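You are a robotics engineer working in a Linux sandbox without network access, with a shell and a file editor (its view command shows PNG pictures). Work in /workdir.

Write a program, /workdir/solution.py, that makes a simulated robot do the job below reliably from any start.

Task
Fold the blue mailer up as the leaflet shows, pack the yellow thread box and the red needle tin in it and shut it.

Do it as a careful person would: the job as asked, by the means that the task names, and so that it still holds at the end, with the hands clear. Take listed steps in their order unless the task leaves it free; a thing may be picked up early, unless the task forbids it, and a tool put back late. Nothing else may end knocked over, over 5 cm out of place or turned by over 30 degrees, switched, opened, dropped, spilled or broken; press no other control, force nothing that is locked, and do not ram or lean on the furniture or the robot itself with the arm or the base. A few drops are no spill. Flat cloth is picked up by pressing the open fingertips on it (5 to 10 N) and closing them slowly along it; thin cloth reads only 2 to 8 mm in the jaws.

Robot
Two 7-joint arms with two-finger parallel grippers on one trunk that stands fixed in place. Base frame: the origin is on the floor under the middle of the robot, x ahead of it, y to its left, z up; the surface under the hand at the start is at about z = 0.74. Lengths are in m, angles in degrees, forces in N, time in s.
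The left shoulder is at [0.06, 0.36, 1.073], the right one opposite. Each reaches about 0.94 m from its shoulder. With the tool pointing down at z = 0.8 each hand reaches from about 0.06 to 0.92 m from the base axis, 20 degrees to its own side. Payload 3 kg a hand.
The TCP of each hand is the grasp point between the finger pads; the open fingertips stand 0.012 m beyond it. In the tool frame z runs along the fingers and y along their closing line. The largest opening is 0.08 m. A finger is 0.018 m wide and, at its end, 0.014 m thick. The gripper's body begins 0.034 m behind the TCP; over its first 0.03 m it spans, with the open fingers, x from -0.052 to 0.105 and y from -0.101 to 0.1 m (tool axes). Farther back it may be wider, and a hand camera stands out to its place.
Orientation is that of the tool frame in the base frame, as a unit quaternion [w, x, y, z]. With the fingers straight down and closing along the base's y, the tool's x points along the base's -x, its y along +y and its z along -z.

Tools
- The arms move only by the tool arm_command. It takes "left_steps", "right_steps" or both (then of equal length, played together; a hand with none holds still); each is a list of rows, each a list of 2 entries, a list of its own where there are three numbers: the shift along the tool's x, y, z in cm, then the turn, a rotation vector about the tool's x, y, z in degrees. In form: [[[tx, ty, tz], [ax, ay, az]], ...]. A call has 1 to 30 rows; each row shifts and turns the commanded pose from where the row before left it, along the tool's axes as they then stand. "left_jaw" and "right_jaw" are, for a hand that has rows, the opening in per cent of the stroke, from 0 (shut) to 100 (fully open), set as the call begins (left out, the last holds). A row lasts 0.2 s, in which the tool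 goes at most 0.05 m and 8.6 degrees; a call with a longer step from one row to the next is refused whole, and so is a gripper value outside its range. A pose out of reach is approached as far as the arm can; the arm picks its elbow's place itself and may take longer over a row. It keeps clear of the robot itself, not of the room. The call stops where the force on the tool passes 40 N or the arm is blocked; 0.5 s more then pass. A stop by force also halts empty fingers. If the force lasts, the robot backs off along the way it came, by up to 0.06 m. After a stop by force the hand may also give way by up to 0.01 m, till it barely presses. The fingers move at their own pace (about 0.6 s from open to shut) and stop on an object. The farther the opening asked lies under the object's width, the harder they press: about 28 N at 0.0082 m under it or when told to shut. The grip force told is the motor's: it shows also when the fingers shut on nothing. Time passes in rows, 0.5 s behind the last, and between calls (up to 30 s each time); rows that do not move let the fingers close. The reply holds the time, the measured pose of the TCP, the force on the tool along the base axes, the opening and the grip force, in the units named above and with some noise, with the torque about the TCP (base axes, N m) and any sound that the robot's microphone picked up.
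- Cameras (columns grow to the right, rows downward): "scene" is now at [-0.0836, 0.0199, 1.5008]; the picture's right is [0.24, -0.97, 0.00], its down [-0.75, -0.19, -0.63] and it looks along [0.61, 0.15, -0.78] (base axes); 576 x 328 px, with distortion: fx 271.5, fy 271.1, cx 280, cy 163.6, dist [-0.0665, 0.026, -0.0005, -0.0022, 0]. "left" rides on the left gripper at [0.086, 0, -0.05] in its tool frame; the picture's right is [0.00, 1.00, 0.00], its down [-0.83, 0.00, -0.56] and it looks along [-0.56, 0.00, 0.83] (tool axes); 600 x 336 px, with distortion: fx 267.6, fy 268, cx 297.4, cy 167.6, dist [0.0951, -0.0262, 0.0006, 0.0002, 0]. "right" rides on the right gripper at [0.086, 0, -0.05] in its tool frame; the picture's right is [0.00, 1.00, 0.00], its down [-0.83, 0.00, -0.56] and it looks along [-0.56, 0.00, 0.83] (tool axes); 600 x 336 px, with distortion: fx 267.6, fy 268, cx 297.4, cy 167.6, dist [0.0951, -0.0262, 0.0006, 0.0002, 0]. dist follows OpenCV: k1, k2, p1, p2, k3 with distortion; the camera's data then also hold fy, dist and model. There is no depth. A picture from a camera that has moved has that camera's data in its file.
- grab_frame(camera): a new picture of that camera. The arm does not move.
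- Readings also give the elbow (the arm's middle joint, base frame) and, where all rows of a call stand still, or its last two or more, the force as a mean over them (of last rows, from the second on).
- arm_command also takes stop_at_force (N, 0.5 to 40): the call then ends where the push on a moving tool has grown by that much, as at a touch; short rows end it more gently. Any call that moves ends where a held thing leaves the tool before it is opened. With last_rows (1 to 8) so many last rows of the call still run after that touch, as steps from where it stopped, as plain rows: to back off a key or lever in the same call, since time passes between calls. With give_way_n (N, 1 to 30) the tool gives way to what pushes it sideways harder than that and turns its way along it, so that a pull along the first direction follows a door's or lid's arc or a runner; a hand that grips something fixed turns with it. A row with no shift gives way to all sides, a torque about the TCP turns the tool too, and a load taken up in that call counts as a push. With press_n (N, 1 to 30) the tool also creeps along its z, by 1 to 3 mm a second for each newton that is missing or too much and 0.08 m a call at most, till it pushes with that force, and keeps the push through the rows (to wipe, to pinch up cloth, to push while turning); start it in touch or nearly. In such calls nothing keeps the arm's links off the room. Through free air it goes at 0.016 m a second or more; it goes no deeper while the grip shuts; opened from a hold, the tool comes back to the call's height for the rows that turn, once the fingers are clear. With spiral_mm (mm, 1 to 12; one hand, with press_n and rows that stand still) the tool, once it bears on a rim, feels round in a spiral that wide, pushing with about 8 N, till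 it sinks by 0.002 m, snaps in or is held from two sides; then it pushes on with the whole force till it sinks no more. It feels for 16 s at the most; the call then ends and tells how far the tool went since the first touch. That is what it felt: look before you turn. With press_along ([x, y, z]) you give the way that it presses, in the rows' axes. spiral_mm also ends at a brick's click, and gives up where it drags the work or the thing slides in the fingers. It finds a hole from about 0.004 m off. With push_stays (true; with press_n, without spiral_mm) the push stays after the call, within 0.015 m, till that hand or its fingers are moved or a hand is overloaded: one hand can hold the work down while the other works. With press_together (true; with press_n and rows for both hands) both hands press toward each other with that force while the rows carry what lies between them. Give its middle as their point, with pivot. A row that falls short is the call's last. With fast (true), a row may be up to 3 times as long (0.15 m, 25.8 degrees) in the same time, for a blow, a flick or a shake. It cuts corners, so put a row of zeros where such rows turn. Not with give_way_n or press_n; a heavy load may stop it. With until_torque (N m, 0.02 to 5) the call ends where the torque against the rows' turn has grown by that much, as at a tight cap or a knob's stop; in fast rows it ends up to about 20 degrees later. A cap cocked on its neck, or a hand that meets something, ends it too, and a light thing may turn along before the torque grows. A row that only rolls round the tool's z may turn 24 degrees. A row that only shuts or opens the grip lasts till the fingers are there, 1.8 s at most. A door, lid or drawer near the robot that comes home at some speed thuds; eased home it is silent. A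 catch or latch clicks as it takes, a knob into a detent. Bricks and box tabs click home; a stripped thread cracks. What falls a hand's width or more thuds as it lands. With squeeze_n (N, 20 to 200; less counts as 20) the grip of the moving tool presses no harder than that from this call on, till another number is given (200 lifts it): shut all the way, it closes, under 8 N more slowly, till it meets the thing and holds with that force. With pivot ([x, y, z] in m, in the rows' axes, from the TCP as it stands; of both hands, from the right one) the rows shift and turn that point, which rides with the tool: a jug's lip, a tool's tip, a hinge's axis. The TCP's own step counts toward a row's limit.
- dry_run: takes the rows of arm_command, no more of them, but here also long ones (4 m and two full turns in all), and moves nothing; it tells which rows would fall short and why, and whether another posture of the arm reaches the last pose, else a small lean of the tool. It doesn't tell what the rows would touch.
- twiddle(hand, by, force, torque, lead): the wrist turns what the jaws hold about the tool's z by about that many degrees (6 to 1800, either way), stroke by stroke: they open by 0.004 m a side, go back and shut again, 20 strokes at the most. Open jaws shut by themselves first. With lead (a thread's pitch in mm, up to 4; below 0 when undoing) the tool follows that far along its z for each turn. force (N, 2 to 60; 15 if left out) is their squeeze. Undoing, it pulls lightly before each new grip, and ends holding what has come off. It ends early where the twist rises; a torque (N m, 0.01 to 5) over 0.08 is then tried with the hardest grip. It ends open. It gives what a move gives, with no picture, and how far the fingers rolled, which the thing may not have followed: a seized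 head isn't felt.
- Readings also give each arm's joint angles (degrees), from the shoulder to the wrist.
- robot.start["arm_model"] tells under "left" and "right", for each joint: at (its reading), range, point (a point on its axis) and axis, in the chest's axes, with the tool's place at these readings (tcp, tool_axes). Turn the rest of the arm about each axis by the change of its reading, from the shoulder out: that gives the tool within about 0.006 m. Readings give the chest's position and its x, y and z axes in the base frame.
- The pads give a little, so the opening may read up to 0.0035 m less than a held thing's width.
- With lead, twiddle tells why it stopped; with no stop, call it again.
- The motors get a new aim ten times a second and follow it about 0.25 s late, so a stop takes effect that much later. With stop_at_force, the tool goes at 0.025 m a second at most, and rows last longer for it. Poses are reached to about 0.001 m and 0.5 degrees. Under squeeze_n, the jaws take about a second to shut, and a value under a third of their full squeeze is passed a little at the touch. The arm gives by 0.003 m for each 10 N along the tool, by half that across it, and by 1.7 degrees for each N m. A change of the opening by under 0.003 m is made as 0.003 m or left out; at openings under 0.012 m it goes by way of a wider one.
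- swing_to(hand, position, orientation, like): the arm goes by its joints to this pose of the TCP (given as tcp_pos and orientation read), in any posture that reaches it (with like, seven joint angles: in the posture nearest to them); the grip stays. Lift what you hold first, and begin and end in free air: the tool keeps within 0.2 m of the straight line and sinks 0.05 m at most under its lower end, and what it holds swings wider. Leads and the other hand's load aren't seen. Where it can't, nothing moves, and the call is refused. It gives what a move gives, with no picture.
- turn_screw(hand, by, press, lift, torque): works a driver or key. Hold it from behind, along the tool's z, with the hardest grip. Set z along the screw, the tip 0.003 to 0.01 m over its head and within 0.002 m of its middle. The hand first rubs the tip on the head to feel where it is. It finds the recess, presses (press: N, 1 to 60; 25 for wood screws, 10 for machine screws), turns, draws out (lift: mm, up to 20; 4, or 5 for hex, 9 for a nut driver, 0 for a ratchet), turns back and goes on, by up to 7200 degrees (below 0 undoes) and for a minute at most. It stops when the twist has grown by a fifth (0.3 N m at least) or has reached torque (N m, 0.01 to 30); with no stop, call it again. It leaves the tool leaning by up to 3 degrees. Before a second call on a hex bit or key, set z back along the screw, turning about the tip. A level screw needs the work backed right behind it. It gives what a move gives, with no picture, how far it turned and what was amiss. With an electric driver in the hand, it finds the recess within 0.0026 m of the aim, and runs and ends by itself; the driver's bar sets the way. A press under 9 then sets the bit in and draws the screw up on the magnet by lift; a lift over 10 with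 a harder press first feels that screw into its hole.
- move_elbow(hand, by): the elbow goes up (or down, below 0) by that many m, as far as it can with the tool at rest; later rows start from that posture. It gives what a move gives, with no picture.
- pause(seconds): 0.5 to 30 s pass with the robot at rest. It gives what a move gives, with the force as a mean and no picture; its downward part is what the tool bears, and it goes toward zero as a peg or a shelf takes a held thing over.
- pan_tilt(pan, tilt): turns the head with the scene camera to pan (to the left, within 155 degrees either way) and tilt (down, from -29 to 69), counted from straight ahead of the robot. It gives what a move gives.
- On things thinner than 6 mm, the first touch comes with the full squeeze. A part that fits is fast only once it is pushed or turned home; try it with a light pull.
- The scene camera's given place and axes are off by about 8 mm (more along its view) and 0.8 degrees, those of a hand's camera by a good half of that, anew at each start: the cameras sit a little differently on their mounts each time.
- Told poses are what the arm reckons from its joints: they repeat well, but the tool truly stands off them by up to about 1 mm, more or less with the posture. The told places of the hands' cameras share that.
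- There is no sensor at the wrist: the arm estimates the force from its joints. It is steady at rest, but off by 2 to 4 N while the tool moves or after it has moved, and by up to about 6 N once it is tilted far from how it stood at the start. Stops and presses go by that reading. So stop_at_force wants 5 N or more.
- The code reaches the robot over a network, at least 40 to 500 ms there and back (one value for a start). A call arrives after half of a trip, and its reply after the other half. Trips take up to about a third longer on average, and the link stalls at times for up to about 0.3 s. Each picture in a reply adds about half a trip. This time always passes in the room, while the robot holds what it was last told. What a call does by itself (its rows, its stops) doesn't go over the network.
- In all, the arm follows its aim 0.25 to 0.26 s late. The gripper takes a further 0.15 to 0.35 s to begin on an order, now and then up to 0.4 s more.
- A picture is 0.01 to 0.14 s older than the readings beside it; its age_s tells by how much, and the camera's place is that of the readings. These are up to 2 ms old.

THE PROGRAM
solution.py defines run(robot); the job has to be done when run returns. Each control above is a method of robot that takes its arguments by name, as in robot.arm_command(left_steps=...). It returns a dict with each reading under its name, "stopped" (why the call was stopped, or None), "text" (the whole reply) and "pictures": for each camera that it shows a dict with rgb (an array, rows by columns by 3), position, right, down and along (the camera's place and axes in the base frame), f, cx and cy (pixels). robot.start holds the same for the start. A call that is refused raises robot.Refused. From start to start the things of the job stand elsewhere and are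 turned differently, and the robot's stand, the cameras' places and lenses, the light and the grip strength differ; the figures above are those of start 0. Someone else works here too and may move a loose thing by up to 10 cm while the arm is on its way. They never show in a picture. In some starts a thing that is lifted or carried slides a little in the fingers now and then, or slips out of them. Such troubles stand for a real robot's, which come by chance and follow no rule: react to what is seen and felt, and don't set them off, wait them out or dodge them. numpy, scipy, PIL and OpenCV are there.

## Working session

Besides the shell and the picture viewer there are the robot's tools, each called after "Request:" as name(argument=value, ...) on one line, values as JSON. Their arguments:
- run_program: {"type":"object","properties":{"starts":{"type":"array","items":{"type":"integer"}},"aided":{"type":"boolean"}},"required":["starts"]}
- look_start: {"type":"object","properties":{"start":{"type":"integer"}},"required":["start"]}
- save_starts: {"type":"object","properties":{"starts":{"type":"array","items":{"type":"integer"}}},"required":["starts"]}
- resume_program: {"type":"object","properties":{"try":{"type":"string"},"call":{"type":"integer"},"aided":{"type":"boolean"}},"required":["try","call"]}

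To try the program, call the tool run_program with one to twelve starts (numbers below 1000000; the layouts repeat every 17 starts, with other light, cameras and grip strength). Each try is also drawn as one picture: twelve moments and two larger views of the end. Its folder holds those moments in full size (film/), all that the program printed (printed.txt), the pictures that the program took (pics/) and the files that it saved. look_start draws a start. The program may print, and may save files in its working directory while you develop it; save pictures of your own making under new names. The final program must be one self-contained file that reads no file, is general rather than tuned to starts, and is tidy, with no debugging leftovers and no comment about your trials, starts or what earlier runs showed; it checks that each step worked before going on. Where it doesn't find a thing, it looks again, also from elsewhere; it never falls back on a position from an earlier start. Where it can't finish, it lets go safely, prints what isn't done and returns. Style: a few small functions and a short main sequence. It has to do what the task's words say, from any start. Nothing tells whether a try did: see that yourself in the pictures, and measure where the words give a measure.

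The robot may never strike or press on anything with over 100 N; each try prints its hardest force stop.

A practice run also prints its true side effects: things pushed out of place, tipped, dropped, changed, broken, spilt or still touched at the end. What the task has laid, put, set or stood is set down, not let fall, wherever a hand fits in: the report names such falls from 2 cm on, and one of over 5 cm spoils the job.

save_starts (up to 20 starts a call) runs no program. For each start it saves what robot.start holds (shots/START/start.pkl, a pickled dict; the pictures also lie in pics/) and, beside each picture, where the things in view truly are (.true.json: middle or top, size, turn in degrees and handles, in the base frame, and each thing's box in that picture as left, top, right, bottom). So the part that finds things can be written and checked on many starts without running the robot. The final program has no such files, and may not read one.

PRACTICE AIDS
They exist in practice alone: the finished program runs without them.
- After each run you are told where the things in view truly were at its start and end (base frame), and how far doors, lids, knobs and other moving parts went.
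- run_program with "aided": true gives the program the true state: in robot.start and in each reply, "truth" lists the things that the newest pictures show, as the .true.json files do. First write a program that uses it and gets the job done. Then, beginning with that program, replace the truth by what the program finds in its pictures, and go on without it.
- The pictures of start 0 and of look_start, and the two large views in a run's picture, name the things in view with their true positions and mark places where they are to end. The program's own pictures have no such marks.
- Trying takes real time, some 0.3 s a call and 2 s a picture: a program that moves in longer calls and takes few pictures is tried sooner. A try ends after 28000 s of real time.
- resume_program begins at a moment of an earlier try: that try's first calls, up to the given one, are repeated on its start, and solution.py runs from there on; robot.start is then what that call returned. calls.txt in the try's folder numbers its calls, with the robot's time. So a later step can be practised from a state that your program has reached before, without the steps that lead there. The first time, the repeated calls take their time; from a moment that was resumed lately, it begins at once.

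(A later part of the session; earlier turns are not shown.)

Request:
run_program(starts=[1,2,3,5,6,12,13,4], aided=true)

```text
start 1: the program ran to its end; ended at 200 s after 112 calls; force stops 8, the hardest at 61 N; side effects: none; picture: runs/072_start1/film.png
truly, at the start (base frame, m): blue mailer middle [0.684, -0.203, 0.741], turned 72.0 degrees; yellow thread box middle [0.634, 0.242, 0.754], turned -104.0 degrees; blue mailer inside top [0.68, -0.202, 0.743], turned 72.0 degrees; red needle tin middle [0.546, 0.259, 0.753], turned -97.0 degrees; blue mailer left outer wall middle [0.644, -0.326, 0.741], turned to 0.0 degrees (shut 90.0, open 0.0); posting tray middle [0.59, 0.25, 0.746], turned -101.0 degrees; blue mailer left back ear middle [0.559, -0.291, 0.741], turned to 0.0 degrees (shut 90.0, open 0.0); blue mailer left wall top middle [0.633, -0.36, 0.741], turned to 0.0 degrees (shut 90.0, open 0.0); blue mailer left inner wall middle [0.623, -0.392, 0.741], turned to 0.0 degrees (shut 90.0, open 0.0); blue mailer back wall middle [0.595, -0.174, 0.741], turned to -0.0 degrees (shut 90.0, open 0.0); blue mailer left front ear middle [0.734, -0.347, 0.741], turned to -0.0 degrees (shut 90.0, open 0.0); blue mailer left lid wing middle [0.474, -0.251, 0.741], turned to 0.0 degrees (shut 90.0, open 0.0); blue mailer front wall middle [0.772, -0.231, 0.741], turned to 0.0 degrees (shut 90.0, open 0.0); blue mailer lid middle [0.508, -0.146, 0.741], turned to -0.0 degrees (shut 90.0, open 0.0); blue mailer right back ear middle [0.634, -0.058, 0.741], turned to 0.0 degrees (shut 90.0, open 0.0); blue mailer right outer wall middle [0.724, -0.079, 0.741], turned to 0.0 degrees (shut 90.0, open 0.0)
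truly, at the end (base frame, m): blue mailer middle [0.686, -0.203, 0.742], turned 72.0 degrees; yellow thread box middle [0.634, 0.242, 0.754], turned -104.0 degrees; blue mailer inside top [0.683, -0.202, 0.743], turned 72.0 degrees; red needle tin middle [0.546, 0.259, 0.753], turned -97.0 degrees; blue mailer front wall middle [0.774, -0.232, 0.742], turned to 0.0 degrees (shut 90.0, open 0.0); blue mailer left front ear middle [0.735, -0.348, 0.742], turned to 0.0 degrees (shut 90.0, open 0.0); blue mailer right front ear middle [0.812, -0.115, 0.742], turned to 0.0 degrees (shut 90.0, open 0.0); blue mailer left outer wall middle [0.646, -0.327, 0.742], turned to 0.0 degrees (shut 90.0, open 0.0); blue mailer left wall top middle [0.635, -0.36, 0.742], turned to -0.0 degrees (shut 90.0, open 0.0); blue mailer right outer wall middle [0.727, -0.08, 0.742], turned to -0.0 degrees (shut 90.0, open 0.0); blue mailer left inner wall middle [0.624, -0.392, 0.742], turned to -0.0 degrees (shut 90.0, open 0.0); blue mailer right wall top middle [0.738, -0.047, 0.742], turned to 0.0 degrees (shut 90.0, open 0.0); blue mailer back wall middle [0.598, -0.174, 0.741], turned to -0.0 degrees (shut 90.0, open 0.0); blue mailer left back ear middle [0.561, -0.291, 0.742], turned to 0.0 degrees (shut 90.0, open 0.0); blue mailer right back ear middle [0.637, -0.058, 0.742], turned to 0.0 degrees (shut 90.0, open 0.0); blue mailer right inner wall middle [0.748, -0.014, 0.742], turned to -0.0 degrees (shut 90.0, open 0.0)
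truly, parts that move: blue mailer left outer wall turns from 90 (shut) to 0 (open) degrees: 0 at the start, 0 to 0 on the way, 0 at the end; blue mailer left back ear turns from 90 (shut) to 0 (open) degrees: 0 at the start, 0 to 0 on the way, 0 at the end; blue mailer left wall top turns from 90 (shut) to 0 (open) degrees: 0 at the start, 0 to 0 on the way, -0 at the end; blue mailer left inner wall turns from 90 (shut) to 0 (open) degrees: 0 at the start, 0 to 0 on the way, -0 at the end; blue mailer back wall turns from 90 (shut) to 0 (open) degrees: -0 at the start, -0 to -0 on the way, -0 at the end; blue mailer left front ear turns from 90 (shut) to 0 (open) degrees: -0 at the start, -0 to -0 on the way, 0 at the end; blue mailer left lid wing turns from 90 (shut) to 0 (open) degrees: 0 at the start, 0 to 0 on the way, 0 at the end; blue mailer front wall turns from 90 (shut) to 0 (open) degrees: 0 at the start, 0 to 0 on the way, 0 at the end
raise_walls: stopped in row 6 (right hand): the force on the tool passed its limit at 49 N (the readings are from after the stop); the commanded pose is now the measured one.
The right hand could not get clear: stopped in row 1 (right hand): the force on the tool passed its limit at 60 N (the readings are from after the stop); the commanded pose is now the measured one.
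raise_walls: stopped in row 5 (right hand): the force on the tool passed its limit at 50 N (the readings are from after the stop); the commanded pose is now the measured one.
The right hand could not get clear: stopped in row 1 (right hand): the force on the tool passed its limit at 56 N (the readings are from after the stop); the commanded pose is now the measured one.
raise_walls: stopped in row 5 (right hand): the force on the tool passed its limit at 48 N (the readings are from after the stop); the commanded pose is now the measured one.
The right hand could not get clear: stopped in row 1 (right hand): the force on the tool passed its limit at 55 N (the readings are from after the stop); the commanded pose is now the measured one.
raise_walls: stopped in row 5 (right hand): the force on the tool passed its limit at 50 N (the readings are from after the stop); the commanded pose is now the measured one.
The right hand could not get clear: stopped in row 1 (right hand): the force on the tool passed its limit at 61 N (the readings are from after the stop); the commanded pose is now the measured one.
Not done: raising the front and back walls, setting the front wall upright, rolling in the first side wall, locking the first side wall, rolling in the second side wall, locking the second side wall, packing the thread box, packing the needle tin, folding in the first wing, folding in the second wing, turning the box, creasing the tuck, shutting the lid

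start 2: the program ran to its end; ended at 705 s after 319 calls; force stops 4, the hardest at 96 N; side effects: none; picture: runs/072_start2/film.png
truly, at the start (base frame, m): blue mailer middle [0.65, -0.157, 0.741], turned 117.0 degrees; yellow thread box middle [0.63, 0.291, 0.754], turned -67.0 degrees; blue mailer inside top [0.646, -0.159, 0.743], turned 117.0 degrees; red needle tin middle [0.548, 0.252, 0.753], turned -60.0 degrees; mailer leaflet middle [0.339, 0.238, 0.873], turned 92.0 degrees; posting tray middle [0.589, 0.271, 0.746], turned -64.0 degrees; blue mailer lid middle [0.486, -0.242, 0.741], turned to -0.0 degrees (shut 90.0, open 0.0); blue mailer back wall middle [0.567, -0.2, 0.741], turned to -0.0 degrees (shut 90.0, open 0.0); blue mailer right lid wing middle [0.434, -0.144, 0.741], turned to 0.0 degrees (shut 90.0, open 0.0); blue mailer right back ear middle [0.512, -0.091, 0.741], turned to 0.0 degrees (shut 90.0, open 0.0); blue mailer tuck flap middle [0.408, -0.282, 0.741], turned to -0.0 degrees (shut 90.0, open 0.0); blue mailer left lid wing middle [0.536, -0.34, 0.741], turned to 0.0 degrees (shut 90.0, open 0.0); blue mailer left back ear middle [0.625, -0.308, 0.741], turned to 0.0 degrees (shut 90.0, open 0.0); blue mailer right outer wall middle [0.59, -0.042, 0.741], turned to 0.0 degrees (shut 90.0, open 0.0); blue mailer left outer wall middle [0.71, -0.273, 0.741], turned to 0.0 degrees (shut 90.0, open 0.0); blue mailer right wall top middle [0.574, -0.011, 0.741], turned to 0.0 degrees (shut 90.0, open 0.0)
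truly, at the end (base frame, m): blue mailer middle [0.603, -0.04, 0.741], turned -1.0 degrees; yellow thread box middle [0.644, -0.05, 0.753], turned 89.0 degrees; blue mailer inside top [0.604, -0.036, 0.743], turned -1.0 degrees; red needle tin middle [0.583, -0.054, 0.752], turned 89.0 degrees; blue mailer tuck flap middle [0.604, 0.025, 0.952], turned to -0.0 degrees (shut 90.0, open 0.0); blue mailer right lid wing middle [0.691, -0.001, 0.866], turned to 89.0 degrees (shut 90.0, open 0.0); blue mailer lid middle [0.604, 0.023, 0.864], turned to -0.0 degrees (shut 90.0, open 0.0); blue mailer left lid wing middle [0.517, 0.001, 0.866], turned to 89.3 degrees (shut 90.0, open 0.0); blue mailer front wall middle [0.603, -0.102, 0.773], turned to 88.9 degrees (shut 90.0, open 0.0); blue mailer right wall top middle [0.699, -0.041, 0.805], turned to 89.0 degrees (shut 90.0, open 0.0); blue mailer left wall top middle [0.508, -0.039, 0.805], turned to 85.1 degrees (shut 90.0, open 0.0); blue mailer right inner wall middle [0.695, -0.041, 0.774], turned to 90.3 degrees (shut 90.0, open 0.0); blue mailer right outer wall middle [0.702, -0.041, 0.773], turned to 89.6 degrees (shut 90.0, open 0.0); blue mailer left outer wall middle [0.505, -0.039, 0.773], turned to 89.6 degrees (shut 90.0, open 0.0); blue mailer back wall middle [0.604, 0.022, 0.773], turned to 89.2 degrees (shut 90.0, open 0.0); posting tray middle [0.589, 0.271, 0.746], turned -64.0 degrees
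truly, parts that move: blue mailer lid turns from 90 (shut) to 0 (open) degrees: -0 at the start, -5.7 to 3.6 on the way, -0 at the end; blue mailer back wall turns from 90 (shut) to 0 (open) degrees: -0 at the start, -0 to 137.6 on the way, 89.2 at the end; blue mailer right lid wing turns from 90 (shut) to 0 (open) degrees: 0 at the start, 0 to 156.2 on the way, 89 at the end; blue mailer right back ear turns from 90 (shut) to 0 (open) degrees: 0 at the start, -1.1 to 144.4 on the way, 89.5 at the end; blue mailer tuck flap turns from 90 (shut) to 0 (open) degrees: -0 at the start, -0 to -0 on the way, -0 at the end; blue mailer left lid wing turns from 90 (shut) to 0 (open) degrees: 0 at the start, -0.2 to 157.8 on the way, 89.3 at the end; blue mailer left back ear turns from 90 (shut) to 0 (open) degrees: 0 at the start, -0.3 to 153 on the way, 89.5 at the end; blue mailer right outer wall turns from 90 (shut) to 0 (open) degrees: 0 at the start, 0 to 90.4 on the way, 89.6 at the end
crease_tuck: stopped in row 28 (right hand): the force on the tool passed its limit at 78 N (the readings are from after the stop); the commanded pose is now the measured one.
crease_tuck: stopped in row 26 (right hand): the force on the tool passed its limit at 87 N (the readings are from after the stop); the commanded pose is now the measured one.
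crease_tuck: stopped in row 26 (right hand): the force on the tool passed its limit at 74 N (the readings are from after the stop); the commanded pose is now the measured one.
crease_tuck: stopped in row 26 (right hand): the force on the tool passed its limit at 96 N (the readings are from after the stop); the commanded pose is now the measured one.
Not done: creasing the tuck, shutting the lid

start 3: the program ran to its end; ended at 675 s after 331 calls; force stops 0; side effects: none; picture: runs/072_start3/film.png
truly, at the start (base frame, m): blue mailer middle [0.666, -0.219, 0.741], turned 86.0 degrees; yellow thread box middle [0.617, 0.304, 0.754], turned 0.0 degrees; blue mailer inside top [0.662, -0.218, 0.743], turned 86.0 degrees; red needle tin middle [0.621, 0.214, 0.753], turned 7.0 degrees; blue mailer lid middle [0.482, -0.206, 0.741], turned to -0.0 degrees (shut 90.0, open 0.0); blue mailer tuck flap middle [0.395, -0.2, 0.741], turned to -0.0 degrees (shut 90.0, open 0.0); blue mailer left lid wing middle [0.474, -0.316, 0.741], turned to 0.0 degrees (shut 90.0, open 0.0); blue mailer back wall middle [0.573, -0.212, 0.741], turned to -0.0 degrees (shut 90.0, open 0.0); blue mailer right lid wing middle [0.489, -0.096, 0.741], turned to 0.0 degrees (shut 90.0, open 0.0); blue mailer left back ear middle [0.566, -0.334, 0.741], turned to 0.0 degrees (shut 90.0, open 0.0); posting tray middle [0.619, 0.259, 0.746], turned 3.0 degrees; blue mailer right back ear middle [0.583, -0.09, 0.741], turned to 0.0 degrees (shut 90.0, open 0.0); mailer leaflet middle [0.383, 0.193, 0.873], turned 90.0 degrees; blue mailer left outer wall middle [0.657, -0.348, 0.741], turned to 0.0 degrees (shut 90.0, open 0.0); blue mailer left wall top middle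 [0.655, -0.383, 0.741], turned to 0.0 degrees (shut 90.0, open 0.0); blue mailer right outer wall middle [0.675, -0.089, 0.741], turned to 0.0 degrees (shut 90.0, open 0.0)
truly, at the end (base frame, m): blue mailer right wall top middle [0.754, -0.107, 0.805], turned to 90.1 degrees (shut 90.0, open 0.0); blue mailer right front ear middle [0.754, -0.142, 0.772], turned to 89.5 degrees (shut 90.0, open 0.0); blue mailer right lid wing middle [0.746, -0.107, 0.779], turned to 89.1 degrees (shut 90.0, open 0.0); blue mailer right outer wall middle [0.757, -0.107, 0.773], turned to 89.6 degrees (shut 90.0, open 0.0); blue mailer right inner wall middle [0.75, -0.107, 0.773], turned to 89.3 degrees (shut 90.0, open 0.0); blue mailer lid middle [0.659, -0.106, 0.802], turned to 91.1 degrees (shut 90.0, open 0.0); blue mailer front wall middle [0.658, -0.168, 0.773], turned to 89.3 degrees (shut 90.0, open 0.0); blue mailer tuck flap middle [0.658, -0.165, 0.772], turned to 88.5 degrees (shut 90.0, open 0.0); blue mailer back wall middle [0.659, -0.046, 0.773], turned to 91.1 degrees (shut 90.0, open 0.0); blue mailer left wall top middle [0.563, -0.106, 0.805], turned to 80.6 degrees (shut 90.0, open 0.0); blue mailer left inner wall middle [0.567, -0.106, 0.775], turned to 98.6 degrees (shut 90.0, open 0.0); blue mailer left outer wall middle [0.56, -0.106, 0.773], turned to 89.6 degrees (shut 90.0, open 0.0); posting tray middle [0.619, 0.258, 0.746], turned 3.0 degrees; mailer leaflet middle [0.383, 0.193, 0.873], turned 90.0 degrees
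truly, parts that move: blue mailer lid turns from 90 (shut) to 0 (open) degrees: -0 at the start, -4.2 to 91.1 on the way, 91.1 at the end; blue mailer tuck flap turns from 90 (shut) to 0 (open) degrees: -0 at the start, -0 to 125.6 on the way, 88.5 at the end; blue mailer left lid wing turns from 90 (shut) to 0 (open) degrees: 0 at the start, -0.2 to 158.5 on the way, 89.7 at the end; blue mailer back wall turns from 90 (shut) to 0 (open) degrees: -0 at the start, -0 to 137.8 on the way, 91.1 at the end; blue mailer right lid wing turns from 90 (shut) to 0 (open) degrees: 0 at the start, 0 to 156.7 on the way, 89.1 at the end; blue mailer left back ear turns from 90 (shut) to 0 (open) degrees: 0 at the start, -0.3 to 155.2 on the way, 89.6 at the end; blue mailer right back ear turns from 90 (shut) to 0 (open) degrees: 0 at the start, 0 to 141.8 on the way, 89.5 at the end; blue mailer left outer wall turns from 90 (shut) to 0 (open) degrees: 0 at the start, -2.6 to 90.4 on the way, 89.6 at the end
crease_tuck: the right hand missed the tuck.
The mailer is folded, packed and shut.

start 5: the program ran to its end; ended at 734 s after 326 calls; force stops 4, the hardest at 101 N; side effects: none; picture: runs/072_start5/film.png
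truly, at the start (base frame, m): blue mailer middle [0.69, -0.123, 0.741], turned 72.0 degrees; yellow thread box middle [0.657, 0.392, 0.754], turned -53.0 degrees; blue mailer inside top [0.686, -0.121, 0.743], turned 72.0 degrees; red needle tin middle [0.588, 0.334, 0.753], turned -46.0 degrees; mailer leaflet middle [0.373, 0.285, 0.873], turned 92.0 degrees; blue mailer back wall middle [0.602, -0.094, 0.741], turned to -0.0 degrees (shut 90.0, open 0.0); blue mailer left outer wall middle [0.65, -0.246, 0.741], turned to 0.0 degrees (shut 90.0, open 0.0); blue mailer front wall middle [0.778, -0.151, 0.741], turned to 0.0 degrees (shut 90.0, open 0.0); blue mailer left back ear middle [0.565, -0.211, 0.741], turned to 0.0 degrees (shut 90.0, open 0.0); blue mailer left wall top middle [0.639, -0.28, 0.741], turned to 0.0 degrees (shut 90.0, open 0.0); blue mailer left front ear middle [0.74, -0.267, 0.741], turned to -0.0 degrees (shut 90.0, open 0.0); blue mailer left inner wall middle [0.629, -0.312, 0.741], turned to 0.0 degrees (shut 90.0, open 0.0); blue mailer right outer wall middle [0.73, 0.001, 0.741], turned to 0.0 degrees (shut 90.0, open 0.0); posting tray middle [0.623, 0.363, 0.746], turned -50.0 degrees; blue mailer lid middle [0.515, -0.066, 0.741], turned to -0.0 degrees (shut 90.0, open 0.0); blue mailer right back ear middle [0.641, 0.022, 0.741], turned to 0.0 degrees (shut 90.0, open 0.0)
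truly, at the end (base frame, m): blue mailer middle [0.651, -0.046, 0.741], turned -1.0 degrees; yellow thread box middle [0.688, -0.057, 0.753], turned 89.0 degrees; blue mailer inside top [0.651, -0.042, 0.743], turned -1.0 degrees; red needle tin middle [0.619, -0.06, 0.752], turned 89.0 degrees; blue mailer tuck flap middle [0.653, 0.019, 0.952], turned to 0.6 degrees (shut 90.0, open 0.0); blue mailer lid middle [0.653, 0.017, 0.864], turned to -0.2 degrees (shut 90.0, open 0.0); blue mailer left lid wing middle [0.565, -0.004, 0.866], turned to 88.7 degrees (shut 90.0, open 0.0); blue mailer right lid wing middle [0.739, -0.008, 0.866], turned to 89.6 degrees (shut 90.0, open 0.0); blue mailer front wall middle [0.65, -0.108, 0.773], turned to 88.9 degrees (shut 90.0, open 0.0); blue mailer left wall top middle [0.556, -0.044, 0.805], turned to 84.7 degrees (shut 90.0, open 0.0); blue mailer right wall top middle [0.747, -0.048, 0.805], turned to 88.8 degrees (shut 90.0, open 0.0); blue mailer left inner wall middle [0.56, -0.045, 0.774], turned to 94.7 degrees (shut 90.0, open 0.0); blue mailer right inner wall middle [0.743, -0.048, 0.774], turned to 90.6 degrees (shut 90.0, open 0.0); blue mailer left outer wall middle [0.553, -0.044, 0.773], turned to 89.6 degrees (shut 90.0, open 0.0); blue mailer right outer wall middle [0.75, -0.048, 0.773], turned to 89.6 degrees (shut 90.0, open 0.0); blue mailer back wall middle [0.653, 0.016, 0.773], turned to 89.1 degrees (shut 90.0, open 0.0)
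truly, parts that move: blue mailer back wall turns from 90 (shut) to 0 (open) degrees: -0 at the start, -0 to 137.4 on the way, 89.1 at the end; blue mailer left outer wall turns from 90 (shut) to 0 (open) degrees: 0 at the start, -2.3 to 90.4 on the way, 89.6 at the end; blue mailer front wall turns from 90 (shut) to 0 (open) degrees: 0 at the start, -17.9 to 145.2 on the way, 88.9 at the end; blue mailer left back ear turns from 90 (shut) to 0 (open) degrees: 0 at the start, -0.2 to 154 on the way, 89.6 at the end; blue mailer left wall top turns from 90 (shut) to 0 (open) degrees: 0 at the start, 0 to 98.2 on the way, 84.7 at the end; blue mailer left front ear turns from 90 (shut) to 0 (open) degrees: -0 at the start, -20.5 to 150.5 on the way, 89.5 at the end; blue mailer left inner wall turns from 90 (shut) to 0 (open) degrees: 0 at the start, 0 to 111 on the way, 94.7 at the end; blue mailer right outer wall turns from 90 (shut) to 0 (open) degrees: 0 at the start, 0 to 90.4 on the way, 89.6 at the end
crease_tuck: stopped in row 29 (right hand): the force on the tool passed its limit at 101 N (the readings are from after the stop); the commanded pose is now the measured one.
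crease_tuck: stopped in row 27 (right hand): the force on the tool passed its limit at 87 N (the readings are from after the stop); the commanded pose is now the measured one.
The right hand could not get clear: stopped in row 4 (right hand): the arm was blocked (hand on something outside); the commanded pose is now the measured one.
crease_tuck: stopped in row 27 (right hand): the force on the tool passed its limit at 52 N (the readings are from after the stop); the commanded pose is now the measured one.
crease_tuck: stopped in row 26 (right hand): the force on the tool passed its limit at 82 N (the readings are from after the stop); the commanded pose is now the measured one.
Not done: creasing the tuck, shutting the lid

start 6: the program ran to its end; ended at 703 s after 342 calls; force stops 0; side effects: none; picture: runs/072_start6/film.png
truly, at the start (base frame, m): blue mailer middle [0.63, -0.211, 0.741], turned 91.0 degrees; yellow thread box middle [0.549, 0.314, 0.754], turned 0.0 degrees; blue mailer inside top [0.626, -0.211, 0.743], turned 91.0 degrees; red needle tin middle [0.554, 0.224, 0.753], turned 7.0 degrees; posting tray middle [0.552, 0.269, 0.746], turned 3.0 degrees; mailer leaflet middle [0.322, 0.185, 0.873], turned 90.0 degrees; blue mailer lid middle [0.446, -0.214, 0.741], turned to -0.0 degrees (shut 90.0, open 0.0); blue mailer back wall middle [0.537, -0.212, 0.741], turned to -0.0 degrees (shut 90.0, open 0.0); blue mailer left lid wing middle [0.446, -0.324, 0.741], turned to 0.0 degrees (shut 90.0, open 0.0); blue mailer tuck flap middle [0.358, -0.215, 0.741], turned to -0.0 degrees (shut 90.0, open 0.0); blue mailer left back ear middle [0.54, -0.335, 0.741], turned to 0.0 degrees (shut 90.0, open 0.0); blue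 mailer right lid wing middle [0.443, -0.103, 0.741], turned to 0.0 degrees (shut 90.0, open 0.0); blue mailer right back ear middle [0.537, -0.09, 0.741], turned to 0.0 degrees (shut 90.0, open 0.0); blue mailer left outer wall middle [0.632, -0.341, 0.741], turned to 0.0 degrees (shut 90.0, open 0.0); blue mailer right outer wall middle [0.628, -0.081, 0.741], turned to 0.0 degrees (shut 90.0, open 0.0); blue mailer right inner wall middle [0.627, -0.012, 0.741], turned to 0.0 degrees (shut 90.0, open 0.0)
truly, at the end (base frame, m): blue mailer right wall top middle [0.697, -0.065, 0.805], turned to 89.2 degrees (shut 90.0, open 0.0); blue mailer right lid wing middle [0.688, -0.064, 0.779], turned to 89.9 degrees (shut 90.0, open 0.0); blue mailer right outer wall middle [0.7, -0.065, 0.773], turned to 89.6 degrees (shut 90.0, open 0.0); blue mailer right inner wall middle [0.693, -0.065, 0.774], turned to 90.2 degrees (shut 90.0, open 0.0); blue mailer lid middle [0.601, -0.062, 0.802], turned to 91.5 degrees (shut 90.0, open 0.0); blue mailer front wall middle [0.6, -0.125, 0.773], turned to 89.4 degrees (shut 90.0, open 0.0); blue mailer tuck flap middle [0.6, -0.122, 0.772], turned to 88.1 degrees (shut 90.0, open 0.0); blue mailer back wall middle [0.603, -0.002, 0.773], turned to 90.7 degrees (shut 90.0, open 0.0); blue mailer left wall top middle [0.506, -0.061, 0.805], turned to 83.8 degrees (shut 90.0, open 0.0); blue mailer left lid wing middle [0.514, -0.061, 0.779], turned to 89.5 degrees (shut 90.0, open 0.0); blue mailer left inner wall middle [0.51, -0.061, 0.774], turned to 95.5 degrees (shut 90.0, open 0.0); blue mailer left outer wall middle [0.503, -0.061, 0.773], turned to 89.6 degrees (shut 90.0, open 0.0); posting tray middle [0.552, 0.269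, 0.746], turned 3.0 degrees; mailer leaflet middle [0.322, 0.185, 0.873], turned 90.0 degrees
truly, parts that move: blue mailer lid turns from 90 (shut) to 0 (open) degrees: -0 at the start, -3.5 to 91.5 on the way, 91.5 at the end; blue mailer back wall turns from 90 (shut) to 0 (open) degrees: -0 at the start, -0 to 137.7 on the way, 90.7 at the end; blue mailer left lid wing turns from 90 (shut) to 0 (open) degrees: 0 at the start, -0.2 to 158 on the way, 89.5 at the end; blue mailer tuck flap turns from 90 (shut) to 0 (open) degrees: -0 at the start, -0 to 123.9 on the way, 88.1 at the end; blue mailer left back ear turns from 90 (shut) to 0 (open) degrees: 0 at the start, -0.2 to 153.7 on the way, 89.5 at the end; blue mailer right lid wing turns from 90 (shut) to 0 (open) degrees: 0 at the start, 0 to 159.1 on the way, 89.9 at the end; blue mailer right back ear turns from 90 (shut) to 0 (open) degrees: 0 at the start, -1.2 to 141.6 on the way, 89.6 at the end; blue mailer left outer wall turns from 90 (shut) to 0 (open) degrees: 0 at the start, -2.6 to 90.4 on the way, 89.6 at the end
crease_tuck: the tuck did not take its crease.
The mailer is folded, packed and shut.

start 12: the program ran to its end; ended at 487 s after 262 calls; force stops 0; side effects: none; picture: runs/072_start12/film.png
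truly, at the start (base frame, m): blue mailer middle [0.723, -0.212, 0.741], turned 73.0 degrees; yellow thread box middle [0.724, 0.288, 0.754], turned -68.0 degrees; blue mailer inside top [0.719, -0.211, 0.743], turned 73.0 degrees; red needle tin middle [0.643, 0.25, 0.753], turned -61.0 degrees; blue mailer left back ear middle [0.599, -0.301, 0.741], turned to 0.0 degrees (shut 90.0, open 0.0); blue mailer left lid wing middle [0.513, -0.262, 0.741], turned to 0.0 degrees (shut 90.0, open 0.0); mailer leaflet middle [0.444, 0.178, 0.873], turned 89.0 degrees; blue mailer back wall middle [0.634, -0.184, 0.741], turned to -0.0 degrees (shut 90.0, open 0.0); blue mailer left outer wall middle [0.684, -0.336, 0.741], turned to 0.0 degrees (shut 90.0, open 0.0); blue mailer lid middle [0.547, -0.157, 0.741], turned to -0.0 degrees (shut 90.0, open 0.0); blue mailer left wall top middle [0.673, -0.369, 0.741], turned to 0.0 degrees (shut 90.0, open 0.0); blue mailer left inner wall middle [0.663, -0.402, 0.741], turned to 0.0 degrees (shut 90.0, open 0.0); blue mailer tuck flap middle [0.463, -0.13, 0.741], turned to -0.0 degrees (shut 90.0, open 0.0); blue mailer left front ear middle [0.774, -0.356, 0.741], turned to -0.0 degrees (shut 90.0, open 0.0); blue mailer right back ear middle [0.672, -0.068, 0.741], turned to 0.0 degrees (shut 90.0, open 0.0); blue mailer front wall middle [0.811, -0.24, 0.741], turned to 0.0 degrees (shut 90.0, open 0.0)
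truly, at the end (base frame, m): blue mailer middle [0.725, -0.06, 0.741], turned -89.0 degrees; yellow thread box middle [0.726, 0.289, 0.754], turned -68.0 degrees; blue mailer inside top [0.729, -0.06, 0.743], turned -89.0 degrees; red needle tin middle [0.643, 0.25, 0.753], turned -61.0 degrees; blue mailer tuck flap middle [0.789, -0.058, 0.952], turned to 0.0 degrees (shut 90.0, open 0.0); blue mailer lid middle [0.788, -0.058, 0.864], turned to 0.0 degrees (shut 90.0, open 0.0); blue mailer right lid wing middle [0.79, -0.169, 0.865], turned to 0.4 degrees (shut 90.0, open 0.0); blue mailer left lid wing middle [0.785, 0.052, 0.865], turned to -0.1 degrees (shut 90.0, open 0.0); blue mailer right wall top middle [0.727, -0.155, 0.805], turned to 90.0 degrees (shut 90.0, open 0.0); blue mailer left wall top middle [0.723, 0.035, 0.805], turned to 82.5 degrees (shut 90.0, open 0.0); blue mailer front wall middle [0.663, -0.061, 0.773], turned to 89.7 degrees (shut 90.0, open 0.0); blue mailer right inner wall middle [0.727, -0.151, 0.773], turned to 89.3 degrees (shut 90.0, open 0.0); blue mailer back wall middle [0.787, -0.058, 0.773], turned to 89.3 degrees (shut 90.0, open 0.0); blue mailer right outer wall middle [0.727, -0.158, 0.773], turned to 89.6 degrees (shut 90.0, open 0.0); blue mailer right front ear middle [0.693, -0.156, 0.772], turned to 89.5 degrees (shut 90.0, open 0.0); blue mailer left inner wall middle [0.723, 0.032, 0.774], turned to 96.8 degrees (shut 90.0, open 0.0)
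truly, parts that move: blue mailer left back ear turns from 90 (shut) to 0 (open) degrees: 0 at the start, -0.2 to 150.1 on the way, 89.5 at the end; blue mailer left lid wing turns from 90 (shut) to 0 (open) degrees: 0 at the start, -0.1 to 0.1 on the way, -0.1 at the end; blue mailer back wall turns from 90 (shut) to 0 (open) degrees: -0 at the start, -0 to 137.6 on the way, 89.3 at the end; blue mailer left outer wall turns from 90 (shut) to 0 (open) degrees: 0 at the start, -2.5 to 90.4 on the way, 89.6 at the end; blue mailer lid turns from 90 (shut) to 0 (open) degrees: -0 at the start, -0.9 to 3.1 on the way, 0 at the end; blue mailer left wall top turns from 90 (shut) to 0 (open) degrees: 0 at the start, 0 to 96.9 on the way, 82.5 at the end; blue mailer left inner wall turns from 90 (shut) to 0 (open) degrees: 0 at the start, 0 to 110.3 on the way, 96.8 at the end; blue mailer tuck flap turns from 90 (shut) to 0 (open) degrees: -0 at the start, -0 to 0.1 on the way, 0 at the end
pack: stopped in row 15 (left hand): the arm was blocked (forearm on something outside); the commanded pose is now the measured one.
pack: the left hand fell short.
pack: the left hand fell short.
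pack: the left hand fell short.
Not done: packing the thread box, packing the needle tin, folding in the first wing, folding in the second wing, turning the box, creasing the tuck, shutting the lid

start 13: the program ran to its end; ended at 632 s after 310 calls; force stops 2, the hardest at 59 N; side effects: mend box flap is still touched; picture: runs/072_start13/film.png
truly, at the start (base frame, m): blue mailer middle [0.687, -0.242, 0.741], turned 97.0 degrees; yellow thread box middle [0.695, 0.163, 0.754], turned -163.0 degrees; blue mailer inside top [0.683, -0.243, 0.743], turned 97.0 degrees; red needle tin middle [0.665, 0.248, 0.753], turned -156.0 degrees; blue mailer lid middle [0.504, -0.266, 0.741], turned to -0.0 degrees (shut 90.0, open 0.0); blue mailer back wall middle [0.594, -0.254, 0.741], turned to -0.0 degrees (shut 90.0, open 0.0); blue mailer right lid wing middle [0.489, -0.156, 0.741], turned to 0.0 degrees (shut 90.0, open 0.0); blue mailer tuck flap middle [0.417, -0.277, 0.741], turned to -0.0 degrees (shut 90.0, open 0.0); blue mailer right back ear middle [0.58, -0.132, 0.741], turned to 0.0 degrees (shut 90.0, open 0.0); blue mailer left lid wing middle [0.517, -0.375, 0.741], turned to 0.0 degrees (shut 90.0, open 0.0); blue mailer left back ear middle [0.612, -0.375, 0.741], turned to 0.0 degrees (shut 90.0, open 0.0); mailer leaflet middle [0.439, 0.125, 0.873], turned 91.0 degrees; blue mailer right outer wall middle [0.67, -0.113, 0.741], turned to 0.0 degrees (shut 90.0, open 0.0); blue mailer right wall top middle [0.666, -0.079, 0.741], turned to 0.0 degrees (shut 90.0, open 0.0); blue mailer left outer wall middle [0.703, -0.371, 0.741], turned to 0.0 degrees (shut 90.0, open 0.0); posting tray middle [0.68, 0.206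, 0.746], turned -160.0 degrees
truly, at the end (base frame, m): blue mailer inside top [0.696, -0.089, 0.743], turned -3.0 degrees; red needle tin middle [0.669, -0.106, 0.752], turned 87.0 degrees; blue mailer tuck flap middle [0.7, -0.022, 0.952], turned to -0.3 degrees (shut 90.0, open 0.0); blue mailer right lid wing middle [0.785, -0.055, 0.867], turned to 90.7 degrees (shut 90.0, open 0.0); blue mailer lid middle [0.7, -0.027, 0.864], turned to -2.6 degrees (shut 90.0, open 0.0); blue mailer left lid wing middle [0.612, -0.046, 0.867], turned to 90.2 degrees (shut 90.0, open 0.0); blue mailer right wall top middle [0.791, -0.098, 0.805], turned to 89.0 degrees (shut 90.0, open 0.0); blue mailer front wall middle [0.693, -0.154, 0.773], turned to 89.4 degrees (shut 90.0, open 0.0); blue mailer left wall top middle [0.601, -0.087, 0.805], turned to 81.6 degrees (shut 90.0, open 0.0); blue mailer right outer wall middle [0.795, -0.098, 0.773], turned to 89.6 degrees (shut 90.0, open 0.0); blue mailer back wall middle [0.7, -0.031, 0.773], turned to 89.5 degrees (shut 90.0, open 0.0); blue mailer left outer wall middle [0.598, -0.087, 0.773], turned to 89.6 degrees (shut 90.0, open 0.0); posting tray middle [0.68, 0.206, 0.746], turned -160.0 degrees; mailer leaflet middle [0.439, 0.125, 0.873], turned 91.0 degrees
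truly, parts that move: blue mailer lid turns from 90 (shut) to 0 (open) degrees: -0 at the start, -3.6 to 3 on the way, -2.6 at the end; blue mailer back wall turns from 90 (shut) to 0 (open) degrees: -0 at the start, -0 to 137.6 on the way, 89.5 at the end; blue mailer right lid wing turns from 90 (shut) to 0 (open) degrees: 0 at the start, 0 to 159.5 on the way, 90.7 at the end; blue mailer tuck flap turns from 90 (shut) to 0 (open) degrees: -0 at the start, -0.3 to 1.5 on the way, -0.3 at the end; blue mailer right back ear turns from 90 (shut) to 0 (open) degrees: 0 at the start, 0 to 142.9 on the way, 89.5 at the end; blue mailer left lid wing turns from 90 (shut) to 0 (open) degrees: 0 at the start, 0 to 158.6 on the way, 90.2 at the end; blue mailer left back ear turns from 90 (shut) to 0 (open) degrees: 0 at the start, -0.2 to 144 on the way, 89.6 at the end; blue mailer right outer wall turns from 90 (shut) to 0 (open) degrees: 0 at the start, -2.1 to 90.4 on the way, 89.6 at the end
crease_tuck: stopped in row 30 (right hand): the force on the tool passed its limit at 59 N (the readings are from after the stop); the commanded pose is now the measured one.
The right hand could not get clear: stopped in row 5 (right hand): the arm was blocked (hand on something outside); the commanded pose is now the measured one.
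crease_tuck: stopped in row 18 (right hand): the force on the tool passed its limit at 49 N (the readings are from after the stop); the commanded pose is now the measured one.
crease_tuck: the right hand fell short.
crease_tuck: the right hand fell short.
Not done: creasing the tuck, shutting the lid

start 4: the program ran to its end; ended at 645 s after 316 calls; force stops 0; side effects: none; picture: runs/072_start4/film.png
truly, at the start (base frame, m): blue mailer middle [0.637, -0.314, 0.741], turned 69.0 degrees; yellow thread box middle [0.665, 0.167, 0.754], turned -112.0 degrees; blue mailer inside top [0.633, -0.313, 0.743], turned 69.0 degrees; red needle tin middle [0.579, 0.197, 0.753], turned -105.0 degrees; blue mailer left back ear middle [0.507, -0.394, 0.741], turned to 0.0 degrees (shut 90.0, open 0.0); posting tray middle [0.622, 0.182, 0.746], turned -109.0 degrees; blue mailer back wall middle [0.55, -0.28, 0.741], turned to -0.0 degrees (shut 90.0, open 0.0); blue mailer left lid wing middle [0.424, -0.349, 0.741], turned to 0.0 degrees (shut 90.0, open 0.0); blue mailer lid middle [0.465, -0.247, 0.741], turned to -0.0 degrees (shut 90.0, open 0.0); blue mailer left outer wall middle [0.589, -0.435, 0.741], turned to 0.0 degrees (shut 90.0, open 0.0); blue mailer left wall top middle [0.577, -0.468, 0.741], turned to 0.0 degrees (shut 90.0, open 0.0); mailer leaflet middle [0.372, 0.085, 0.873], turned 90.0 degrees; blue mailer left inner wall middle [0.564, -0.499, 0.741], turned to 0.0 degrees (shut 90.0, open 0.0); blue mailer tuck flap middle [0.384, -0.214, 0.741], turned to -0.0 degrees (shut 90.0, open 0.0); blue mailer left front ear middle [0.678, -0.462, 0.741], turned to -0.0 degrees (shut 90.0, open 0.0); blue mailer right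 back ear middle [0.597, -0.167, 0.741], turned to 0.0 degrees (shut 90.0, open 0.0)
truly, at the end (base frame, m): blue mailer right wall top middle [0.748, -0.171, 0.805], turned to 89.7 degrees (shut 90.0, open 0.0); blue mailer right lid wing middle [0.74, -0.17, 0.779], turned to 89.1 degrees (shut 90.0, open 0.0); blue mailer right outer wall middle [0.751, -0.171, 0.773], turned to 89.6 degrees (shut 90.0, open 0.0); blue mailer right inner wall middle [0.744, -0.171, 0.774], turned to 89.7 degrees (shut 90.0, open 0.0); blue mailer lid middle [0.653, -0.169, 0.802], turned to 91.4 degrees (shut 90.0, open 0.0); blue mailer front wall middle [0.652, -0.232, 0.773], turned to 89.4 degrees (shut 90.0, open 0.0); blue mailer tuck flap middle [0.652, -0.229, 0.772], turned to 88.2 degrees (shut 90.0, open 0.0); blue mailer back wall middle [0.653, -0.109, 0.773], turned to 90.8 degrees (shut 90.0, open 0.0); blue mailer left wall top middle [0.558, -0.169, 0.805], turned to 85.3 degrees (shut 90.0, open 0.0); blue mailer left inner wall middle [0.561, -0.169, 0.774], turned to 94.0 degrees (shut 90.0, open 0.0); blue mailer left outer wall middle [0.554, -0.169, 0.773], turned to 89.6 degrees (shut 90.0, open 0.0); posting tray middle [0.622, 0.182, 0.746], turned -109.0 degrees; mailer leaflet middle [0.372, 0.085, 0.873], turned 90.0 degrees
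truly, parts that move: blue mailer left back ear turns from 90 (shut) to 0 (open) degrees: 0 at the start, -0.3 to 151.7 on the way, 89.5 at the end; blue mailer back wall turns from 90 (shut) to 0 (open) degrees: -0 at the start, -0 to 137.6 on the way, 90.8 at the end; blue mailer left lid wing turns from 90 (shut) to 0 (open) degrees: 0 at the start, -0.2 to 156.1 on the way, 89.1 at the end; blue mailer lid turns from 90 (shut) to 0 (open) degrees: -0 at the start, -3.4 to 91.4 on the way, 91.4 at the end; blue mailer left outer wall turns from 90 (shut) to 0 (open) degrees: 0 at the start, -2.5 to 90.4 on the way, 89.6 at the end; blue mailer left wall top turns from 90 (shut) to 0 (open) degrees: 0 at the start, 0 to 98.4 on the way, 85.3 at the end; blue mailer left inner wall turns from 90 (shut) to 0 (open) degrees: 0 at the start, 0 to 110.7 on the way, 94 at the end; blue mailer tuck flap turns from 90 (shut) to 0 (open) degrees: -0 at the start, -0 to 121.1 on the way, 88.2 at the end
The mailer is folded, packed and shut.
```

```bash
cd /workdir; awk '/== raise_walls/{p=1} p' runs/072_start1/log.txt | cut -c1-190 | head -36; head -14 runs/072_start1/log.txt | tail -9| cut -c1-200
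```

```text
== raise_walls
== bring_near
== take_front_wall
 16   27s L -63.5,66.5,101.2 f-1,1,-0 g80.0  
 19 LOOK (684,-203,-18) moved 0.4 share 0.91 cpu 0.4 | true [-0.1 -0.4  1. ] dyaw -0.4 
 20   31s L -64.1,66.6,13.7 f1,1,-2 g80.0  
 21   34s L -63.9,66.8,6.8 f-0,2,-1 g80.0  STOP row 12 (left hand): changed by as much as was asked
 22   36s L -63.1,66.3,6.6 f-6,2,20 g79.8  
 25 LOOK (685,-203,-18) moved 0.9 share 0.73 cpu 0.4 | true [0.2 0.4 2. ] dyaw -0.3 
 26   42s L -63.7,66.8,6.6 f-6,1,20 g79.8 R 144.2,-28.6,6.7 f-1,-2,0 g0.0  
 27   45s L -63.6,66.8,6.6 f-6,2,20 g79.8 R 144.9,-28.6,0.2 f2,-1,4 g0.0  STOP row 7 (right hand): changed by as much as was asked
 28   46s L -63.6,66.8,6.6 f-6,2,20 g79.8 R 143.3,-28.8,0.3 f4,-1,3 g0.0  STOP row 4 (right hand): changed by as much as was asked
 29   48s L -63.6,66.8,6.5 f-7,2,21 g79.8 R 143.2,-28.8,0.4 f17,-1,1 g0.0  
 30   50s R 148.0,-28.7,0.8 f18,4,-4 g7.8  STOP row 6 (right hand): passed its limit at 49 N 
TROUBLE stopped in row 6 (right hand): the force on the tool passed its limit at 49 N (the readings are from after the stop); the commanded pose is now the measured one
TROUBLE stopped in row 6 (right hand): the force on the tool passed its limit at 49 N (the readings are from after the stop); the commanded pose is now the measured one
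== start_over
== let_go
 31   52s L -63.8,66.5,6.9 f1,1,-1 g80.0 R 143.8,-28.6,0.7 f6,2,-1 g0.0  
 32   54s L -81.5,84.0,60.3 f1,2,-2 g80.0 R 143.8,-28.6,0.7 f7,1,-2 g0.0  
 33   56s L -82.0,84.9,260.6 f1,1,-1 g80.0 R 143.8,-28.6,0.7 f6,2,-1 g0.0  
 34   58s R 156.8,-28.5,3.6 f-1,-1,1 g21.9  STOP row 1 (right hand): passed its limit at 60 N 
 35   60s move_elbow L -82.0,84.3,260.9 f-0,2,-2 g80.0 j3 20  
 36   62s L -203.6,369.1,300.3 f-0,0,-2 g80.0  
 37   66s R 107.7,-134.8,281.0 f-1,0,0 g80.0  
 38   67s move_elbow R 107.7,-134.6,280.7 f-1,0,0 g80.0 j3 2  
 41 LOOK (686,-203,-18) moved 1.6 share 0.93 cpu 2.6 back=-0 front=0 lid=0 tuck=0 | true [-1.1 -0.5  2. ] dyaw -0.3 
== raise_walls
== bring_near
== take_front_wall
 42   75s L -63.3,65.9,100.2 f-0,2,-2 g80.0  
 45 LOOK (685,-203,-18) moved 1.0 share 0.90 cpu 0.4 | true [-0.3 -0.   2. ] dyaw -0.4 
 46   79s L -63.5,65.9,11.3 f1,2,1 g80.0  
 47   82s L -63.6,66.6,6.7 f1,2,-2 g80.0  STOP row 11 (left hand): changed by as much as was asked
 48   84s L -62.7,66.1,6.1 f-7,5,19 g80.0  
 51 LOOK (686,-204,-18) moved 1.0 share 0.74 cpu 0.4 | true [-0.9 -0.6  2. ] dyaw -0.4 
box (685,-202,-18) true [-0.3 -0.7  1. ] dyaw -0.3  leaflet (333,170) None share 0.96
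== seek thread box
 12   21s L -244.1,397.0,220.6 f0,0,-2 g80.0  
 13 ITEM thread box (634,240,77) true [ 1.5  0.5 14. ] dyaw -1
== seek needle tin
 14   23s L -244.0,396.9,220.6 f0,0,-2 g80.0  
 15 ITEM needle tin (548,263,84) true [-4.   1.1 13. ] dyaw -1
== raise_walls
== bring_near
```

```bash
cd /workdir && for s in 2 5 13 3 6; do echo "--- $s"; awk '/== turn_to_close/{p=1} /== start_over/{p=0} p' runs/072_start$s/log.txt | cut -c1-170 | grep -v "^== \(move\|turn\)" | tail -n +5 | head -14; done
```

```text
--- 2
267  591s R 105.4,105.0,261.0 f1,-0,-0 g39.6  
270 LOOK (613,-112,270) moved 2.6 share 0.78 cpu 0.8 lid=5 tuck=112 | true [-1.   1.7  1. ] dyaw 0.1 F=90 B=90 fe+=90 T-=85 I-=94 O+=90 T+=90 I+=90 W-=90 W+=89
== crease_tuck
271  599s R 18.9,-0.8,193.2 f4,-2,8 g59.6  STOP row 28 (right hand): passed its limit at 78 N 
TROUBLE stopped in row 28 (right hand): the force on the tool passed its limit at 78 N (the readings are from after the stop); the commanded pose is now the measured on
--- 5
275  619s R 104.6,105.6,260.0 f0,0,0 g40.6  
278 LOOK (652,-107,270) moved 3.6 share 0.79 cpu 0.9 lid=6 tuck=113 | true [2.6 2.2 1. ] dyaw 0.5 F=90 B=90 fe+=90 T-=85 I-=95 O+=90 T+=89 I+=90 W-=89 W+=90
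== crease_tuck
279  628s R 17.5,1.1,195.7 f-1,-4,-1 g60.6  STOP row 29 (right hand): passed its limit at 101 N 
TROUBLE stopped in row 29 (right hand): the force on the tool passed its limit at 101 N (the readings are from after the stop); the commanded pose is now the measured o
--- 13
269  564s R 104.2,105.1,259.9 f0,0,0 g39.4  
272 LOOK (701,-123,270) moved 1.5 share 0.73 cpu 0.8 lid=6 tuck=117 | true [-0.2 -1.5  1. ] dyaw 0.2 F=90 B=90 fe+=90 T-=82 I-=98 O+=90 T+=89 I+=90 W-=90 W+=91
== crease_tuck
273  572s R 17.6,-1.0,204.3 f3,1,-2 g59.6  STOP row 30 (right hand): passed its limit at 59 N 
TROUBLE stopped in row 30 (right hand): the force on the tool passed its limit at 59 N (the readings are from after the stop); the commanded pose is now the measured on
--- 3
269  539s R 107.0,105.2,259.0 f-0,1,-1 g39.7  
272 LOOK (658,-108,269) moved 3.1 share 0.79 cpu 0.9 lid=6 tuck=24 | true [-0.   1.3  1. ] dyaw -0.5 F=90 B=90 Tuck=12 fe+=90 T-=81 I-=99 O+=90 T+=90 I+=89 W-=90 W+=89
== crease_tuck
273  546s R -7.7,-1.2,251.5 f2,1,1 g59.6  
276 LOOK (658,-108,269) moved 0.8 share 0.82 cpu 0.4 | true [0.2 0.6 1. ] dyaw -0.4 F=90 B=90 Tuck=12 be+=90 O-=90 T-=81 I-=99 O+=90 T+=90 I+=89 W-=90 W+=89
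277  550s R -39.3,-0.0,201.0 f2,-2,5 g60.1  
278  552s R -38.6,0.0,200.1 f1,1,4 g0.0  
TROUBLE the right hand missed the tuck
--- 6
271  541s R 107.8,105.5,260.1 f-1,-1,1 g40.5  
274 LOOK (600,-110,269) moved 2.4 share 0.82 cpu 0.8 lid=5 tuck=1 | true [0.2 1.7 1. ] dyaw 0.5 F=90 B=90 fe+=90 T-=84 I-=96 O+=90 T+=89 I+=90 W-=90 W+=90
== crease_tuck
275  546s R -40.5,-1.3,263.9 f0,-0,2 g60.4  
278 LOOK (603,-110,269) moved 3.0 share 0.88 cpu 0.4 | true [ 0.4 -1.2  1. ] dyaw 1.0 F=90 B=90 be+=90 O-=90 T-=84 I-=96 O+=90 T+=89 I+=90 W-=90 W+=90
279  550s R -47.2,-1.7,201.2 f1,1,1 g60.4  
280  553s R -47.3,-1.1,201.1 f0,2,1 g2.9  
281  559s R -93.7,0.2,182.0 f-2,3,18 g2.9  
282  560s R -93.5,0.1,181.0 f-1,-0,18 g2.9  
284  572s R -2.6,-0.9,177.2 f-0,1,1 g2.9  
285  574s R -1.9,-1.3,176.5 f-1,-1,-1 g49.5  
286  576s R 55.9,-0.2,266.4 f-0,-1,0 g49.5  
287  581s R 105.5,106.6,259.4 f-0,-0,2 g49.5  
290 LOOK (600,-92,270) moved 19.0 share 0.80 cpu 0.8 lid=19 tuck=35 | true [0.5 0.9 1. ] dyaw 0.5 F=90 B=91 Lid=8 Tuck=58 fe+=90 be+=90 T-=84 I-=96 O+=90 T+=89 I+=90 W-=9
```

View /workdir/runs/072_start2/film.png

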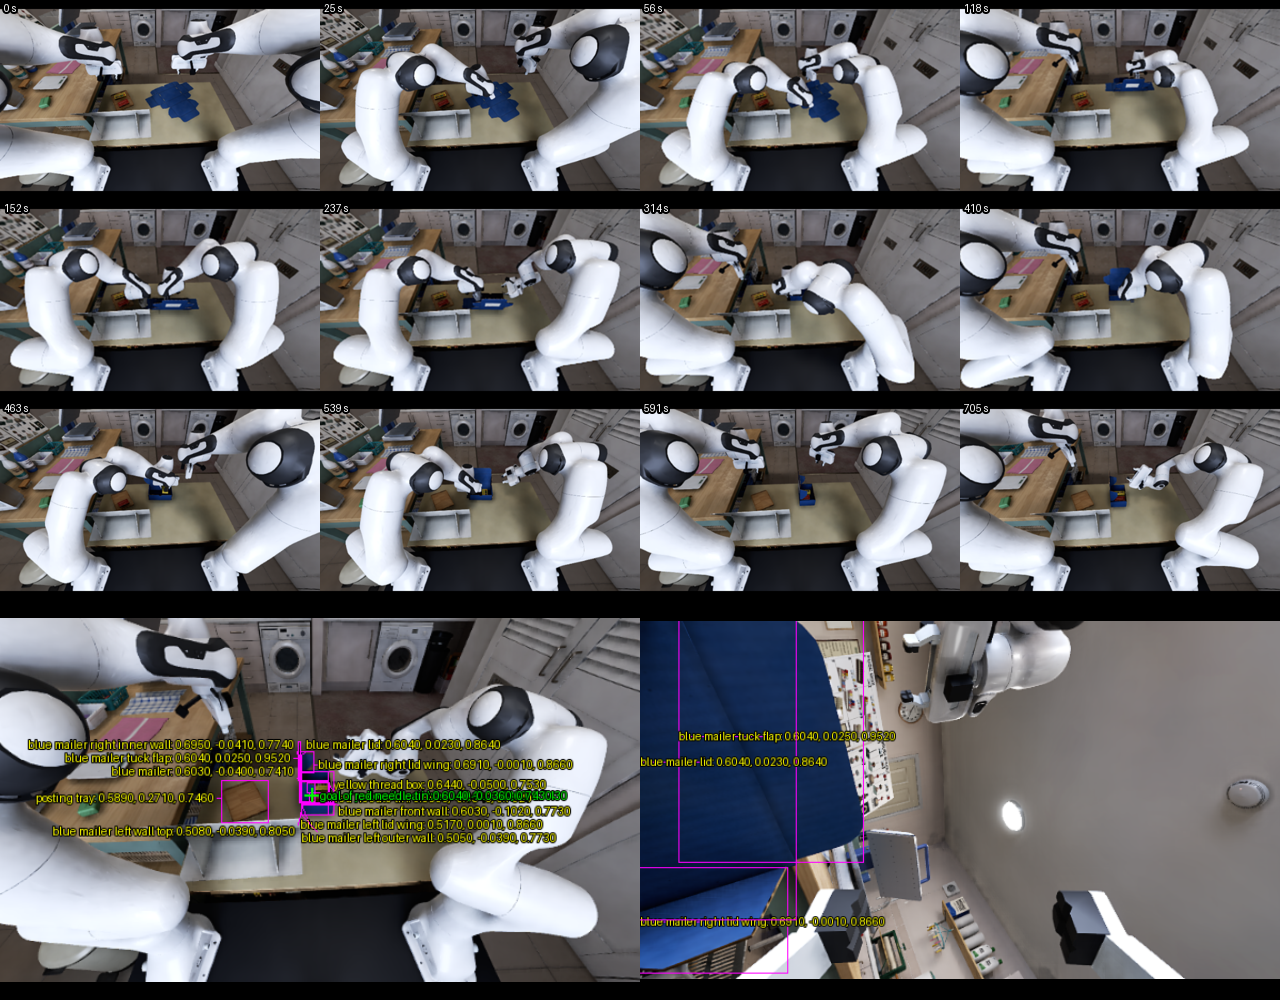

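```bash
cd /workdir && ls runs/072_start1/pics | head -30 | tr '\n' ' '; grep -n "Tuck" runs/072_start3/log.txt | head -3 | cut -c1-200; python - <<'E'
import cv2,glob
f=sorted(glob.glob('runs/072_start1/pics/*right.png'))
a=[cv2.imread(f[0]),cv2.imread(f[1])]
cv2.imwrite('tmp.png',cv2.hconcat(a)); print(f[:2])
E
```

```text
000_left.json 000_left.png 000_right.json 000_right.png 000_scene.json 000_scene.png 001_scene.json 001_scene.png 005_scene.json 005_scene.png 006_left.json 006_left.png 007_right.json 007_right.png 011_scene.json 011_scene.png 012_left.json 012_left.png 013_right.json 013_right.png 016_left.json 016_left.png 018_left.json 018_left.png 021_scene.json 021_scene.png 022_left.json 022_left.png 023_right.json 023_right.png 127:140 LOOK (647,-61,179) moved 3.9 share 0.86 cpu 0.8 lid=0 tuck=0 | true [-0.9 -1.   1. ] dyaw 0.7 F=88 B=88 Tuck=12 fe+=-7
131:144 LOOK (649,-61,179) moved 2.4 share 0.75 cpu 0.5 | true [ 0.8 -0.7  1. ] dyaw 1.2 F=88 B=88 Tuck=12 fe-=90 fe+=-7 be-=90 O-=90 T-=80 I-=99
156:170 LOOK (649,-59,177) moved 3.8 share 0.62 cpu 0.6 outer+1=46 | true [-1.3  1.5  2. ] dyaw 2.2 F=90 B=88 Tuck=12 fe-=90 fe+=86 be-=90 be+=84 O-=90 T-=80 I-=99 O+=45
['runs/072_start1/pics/000_right.png', 'runs/072_start1/pics/007_right.png']
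```

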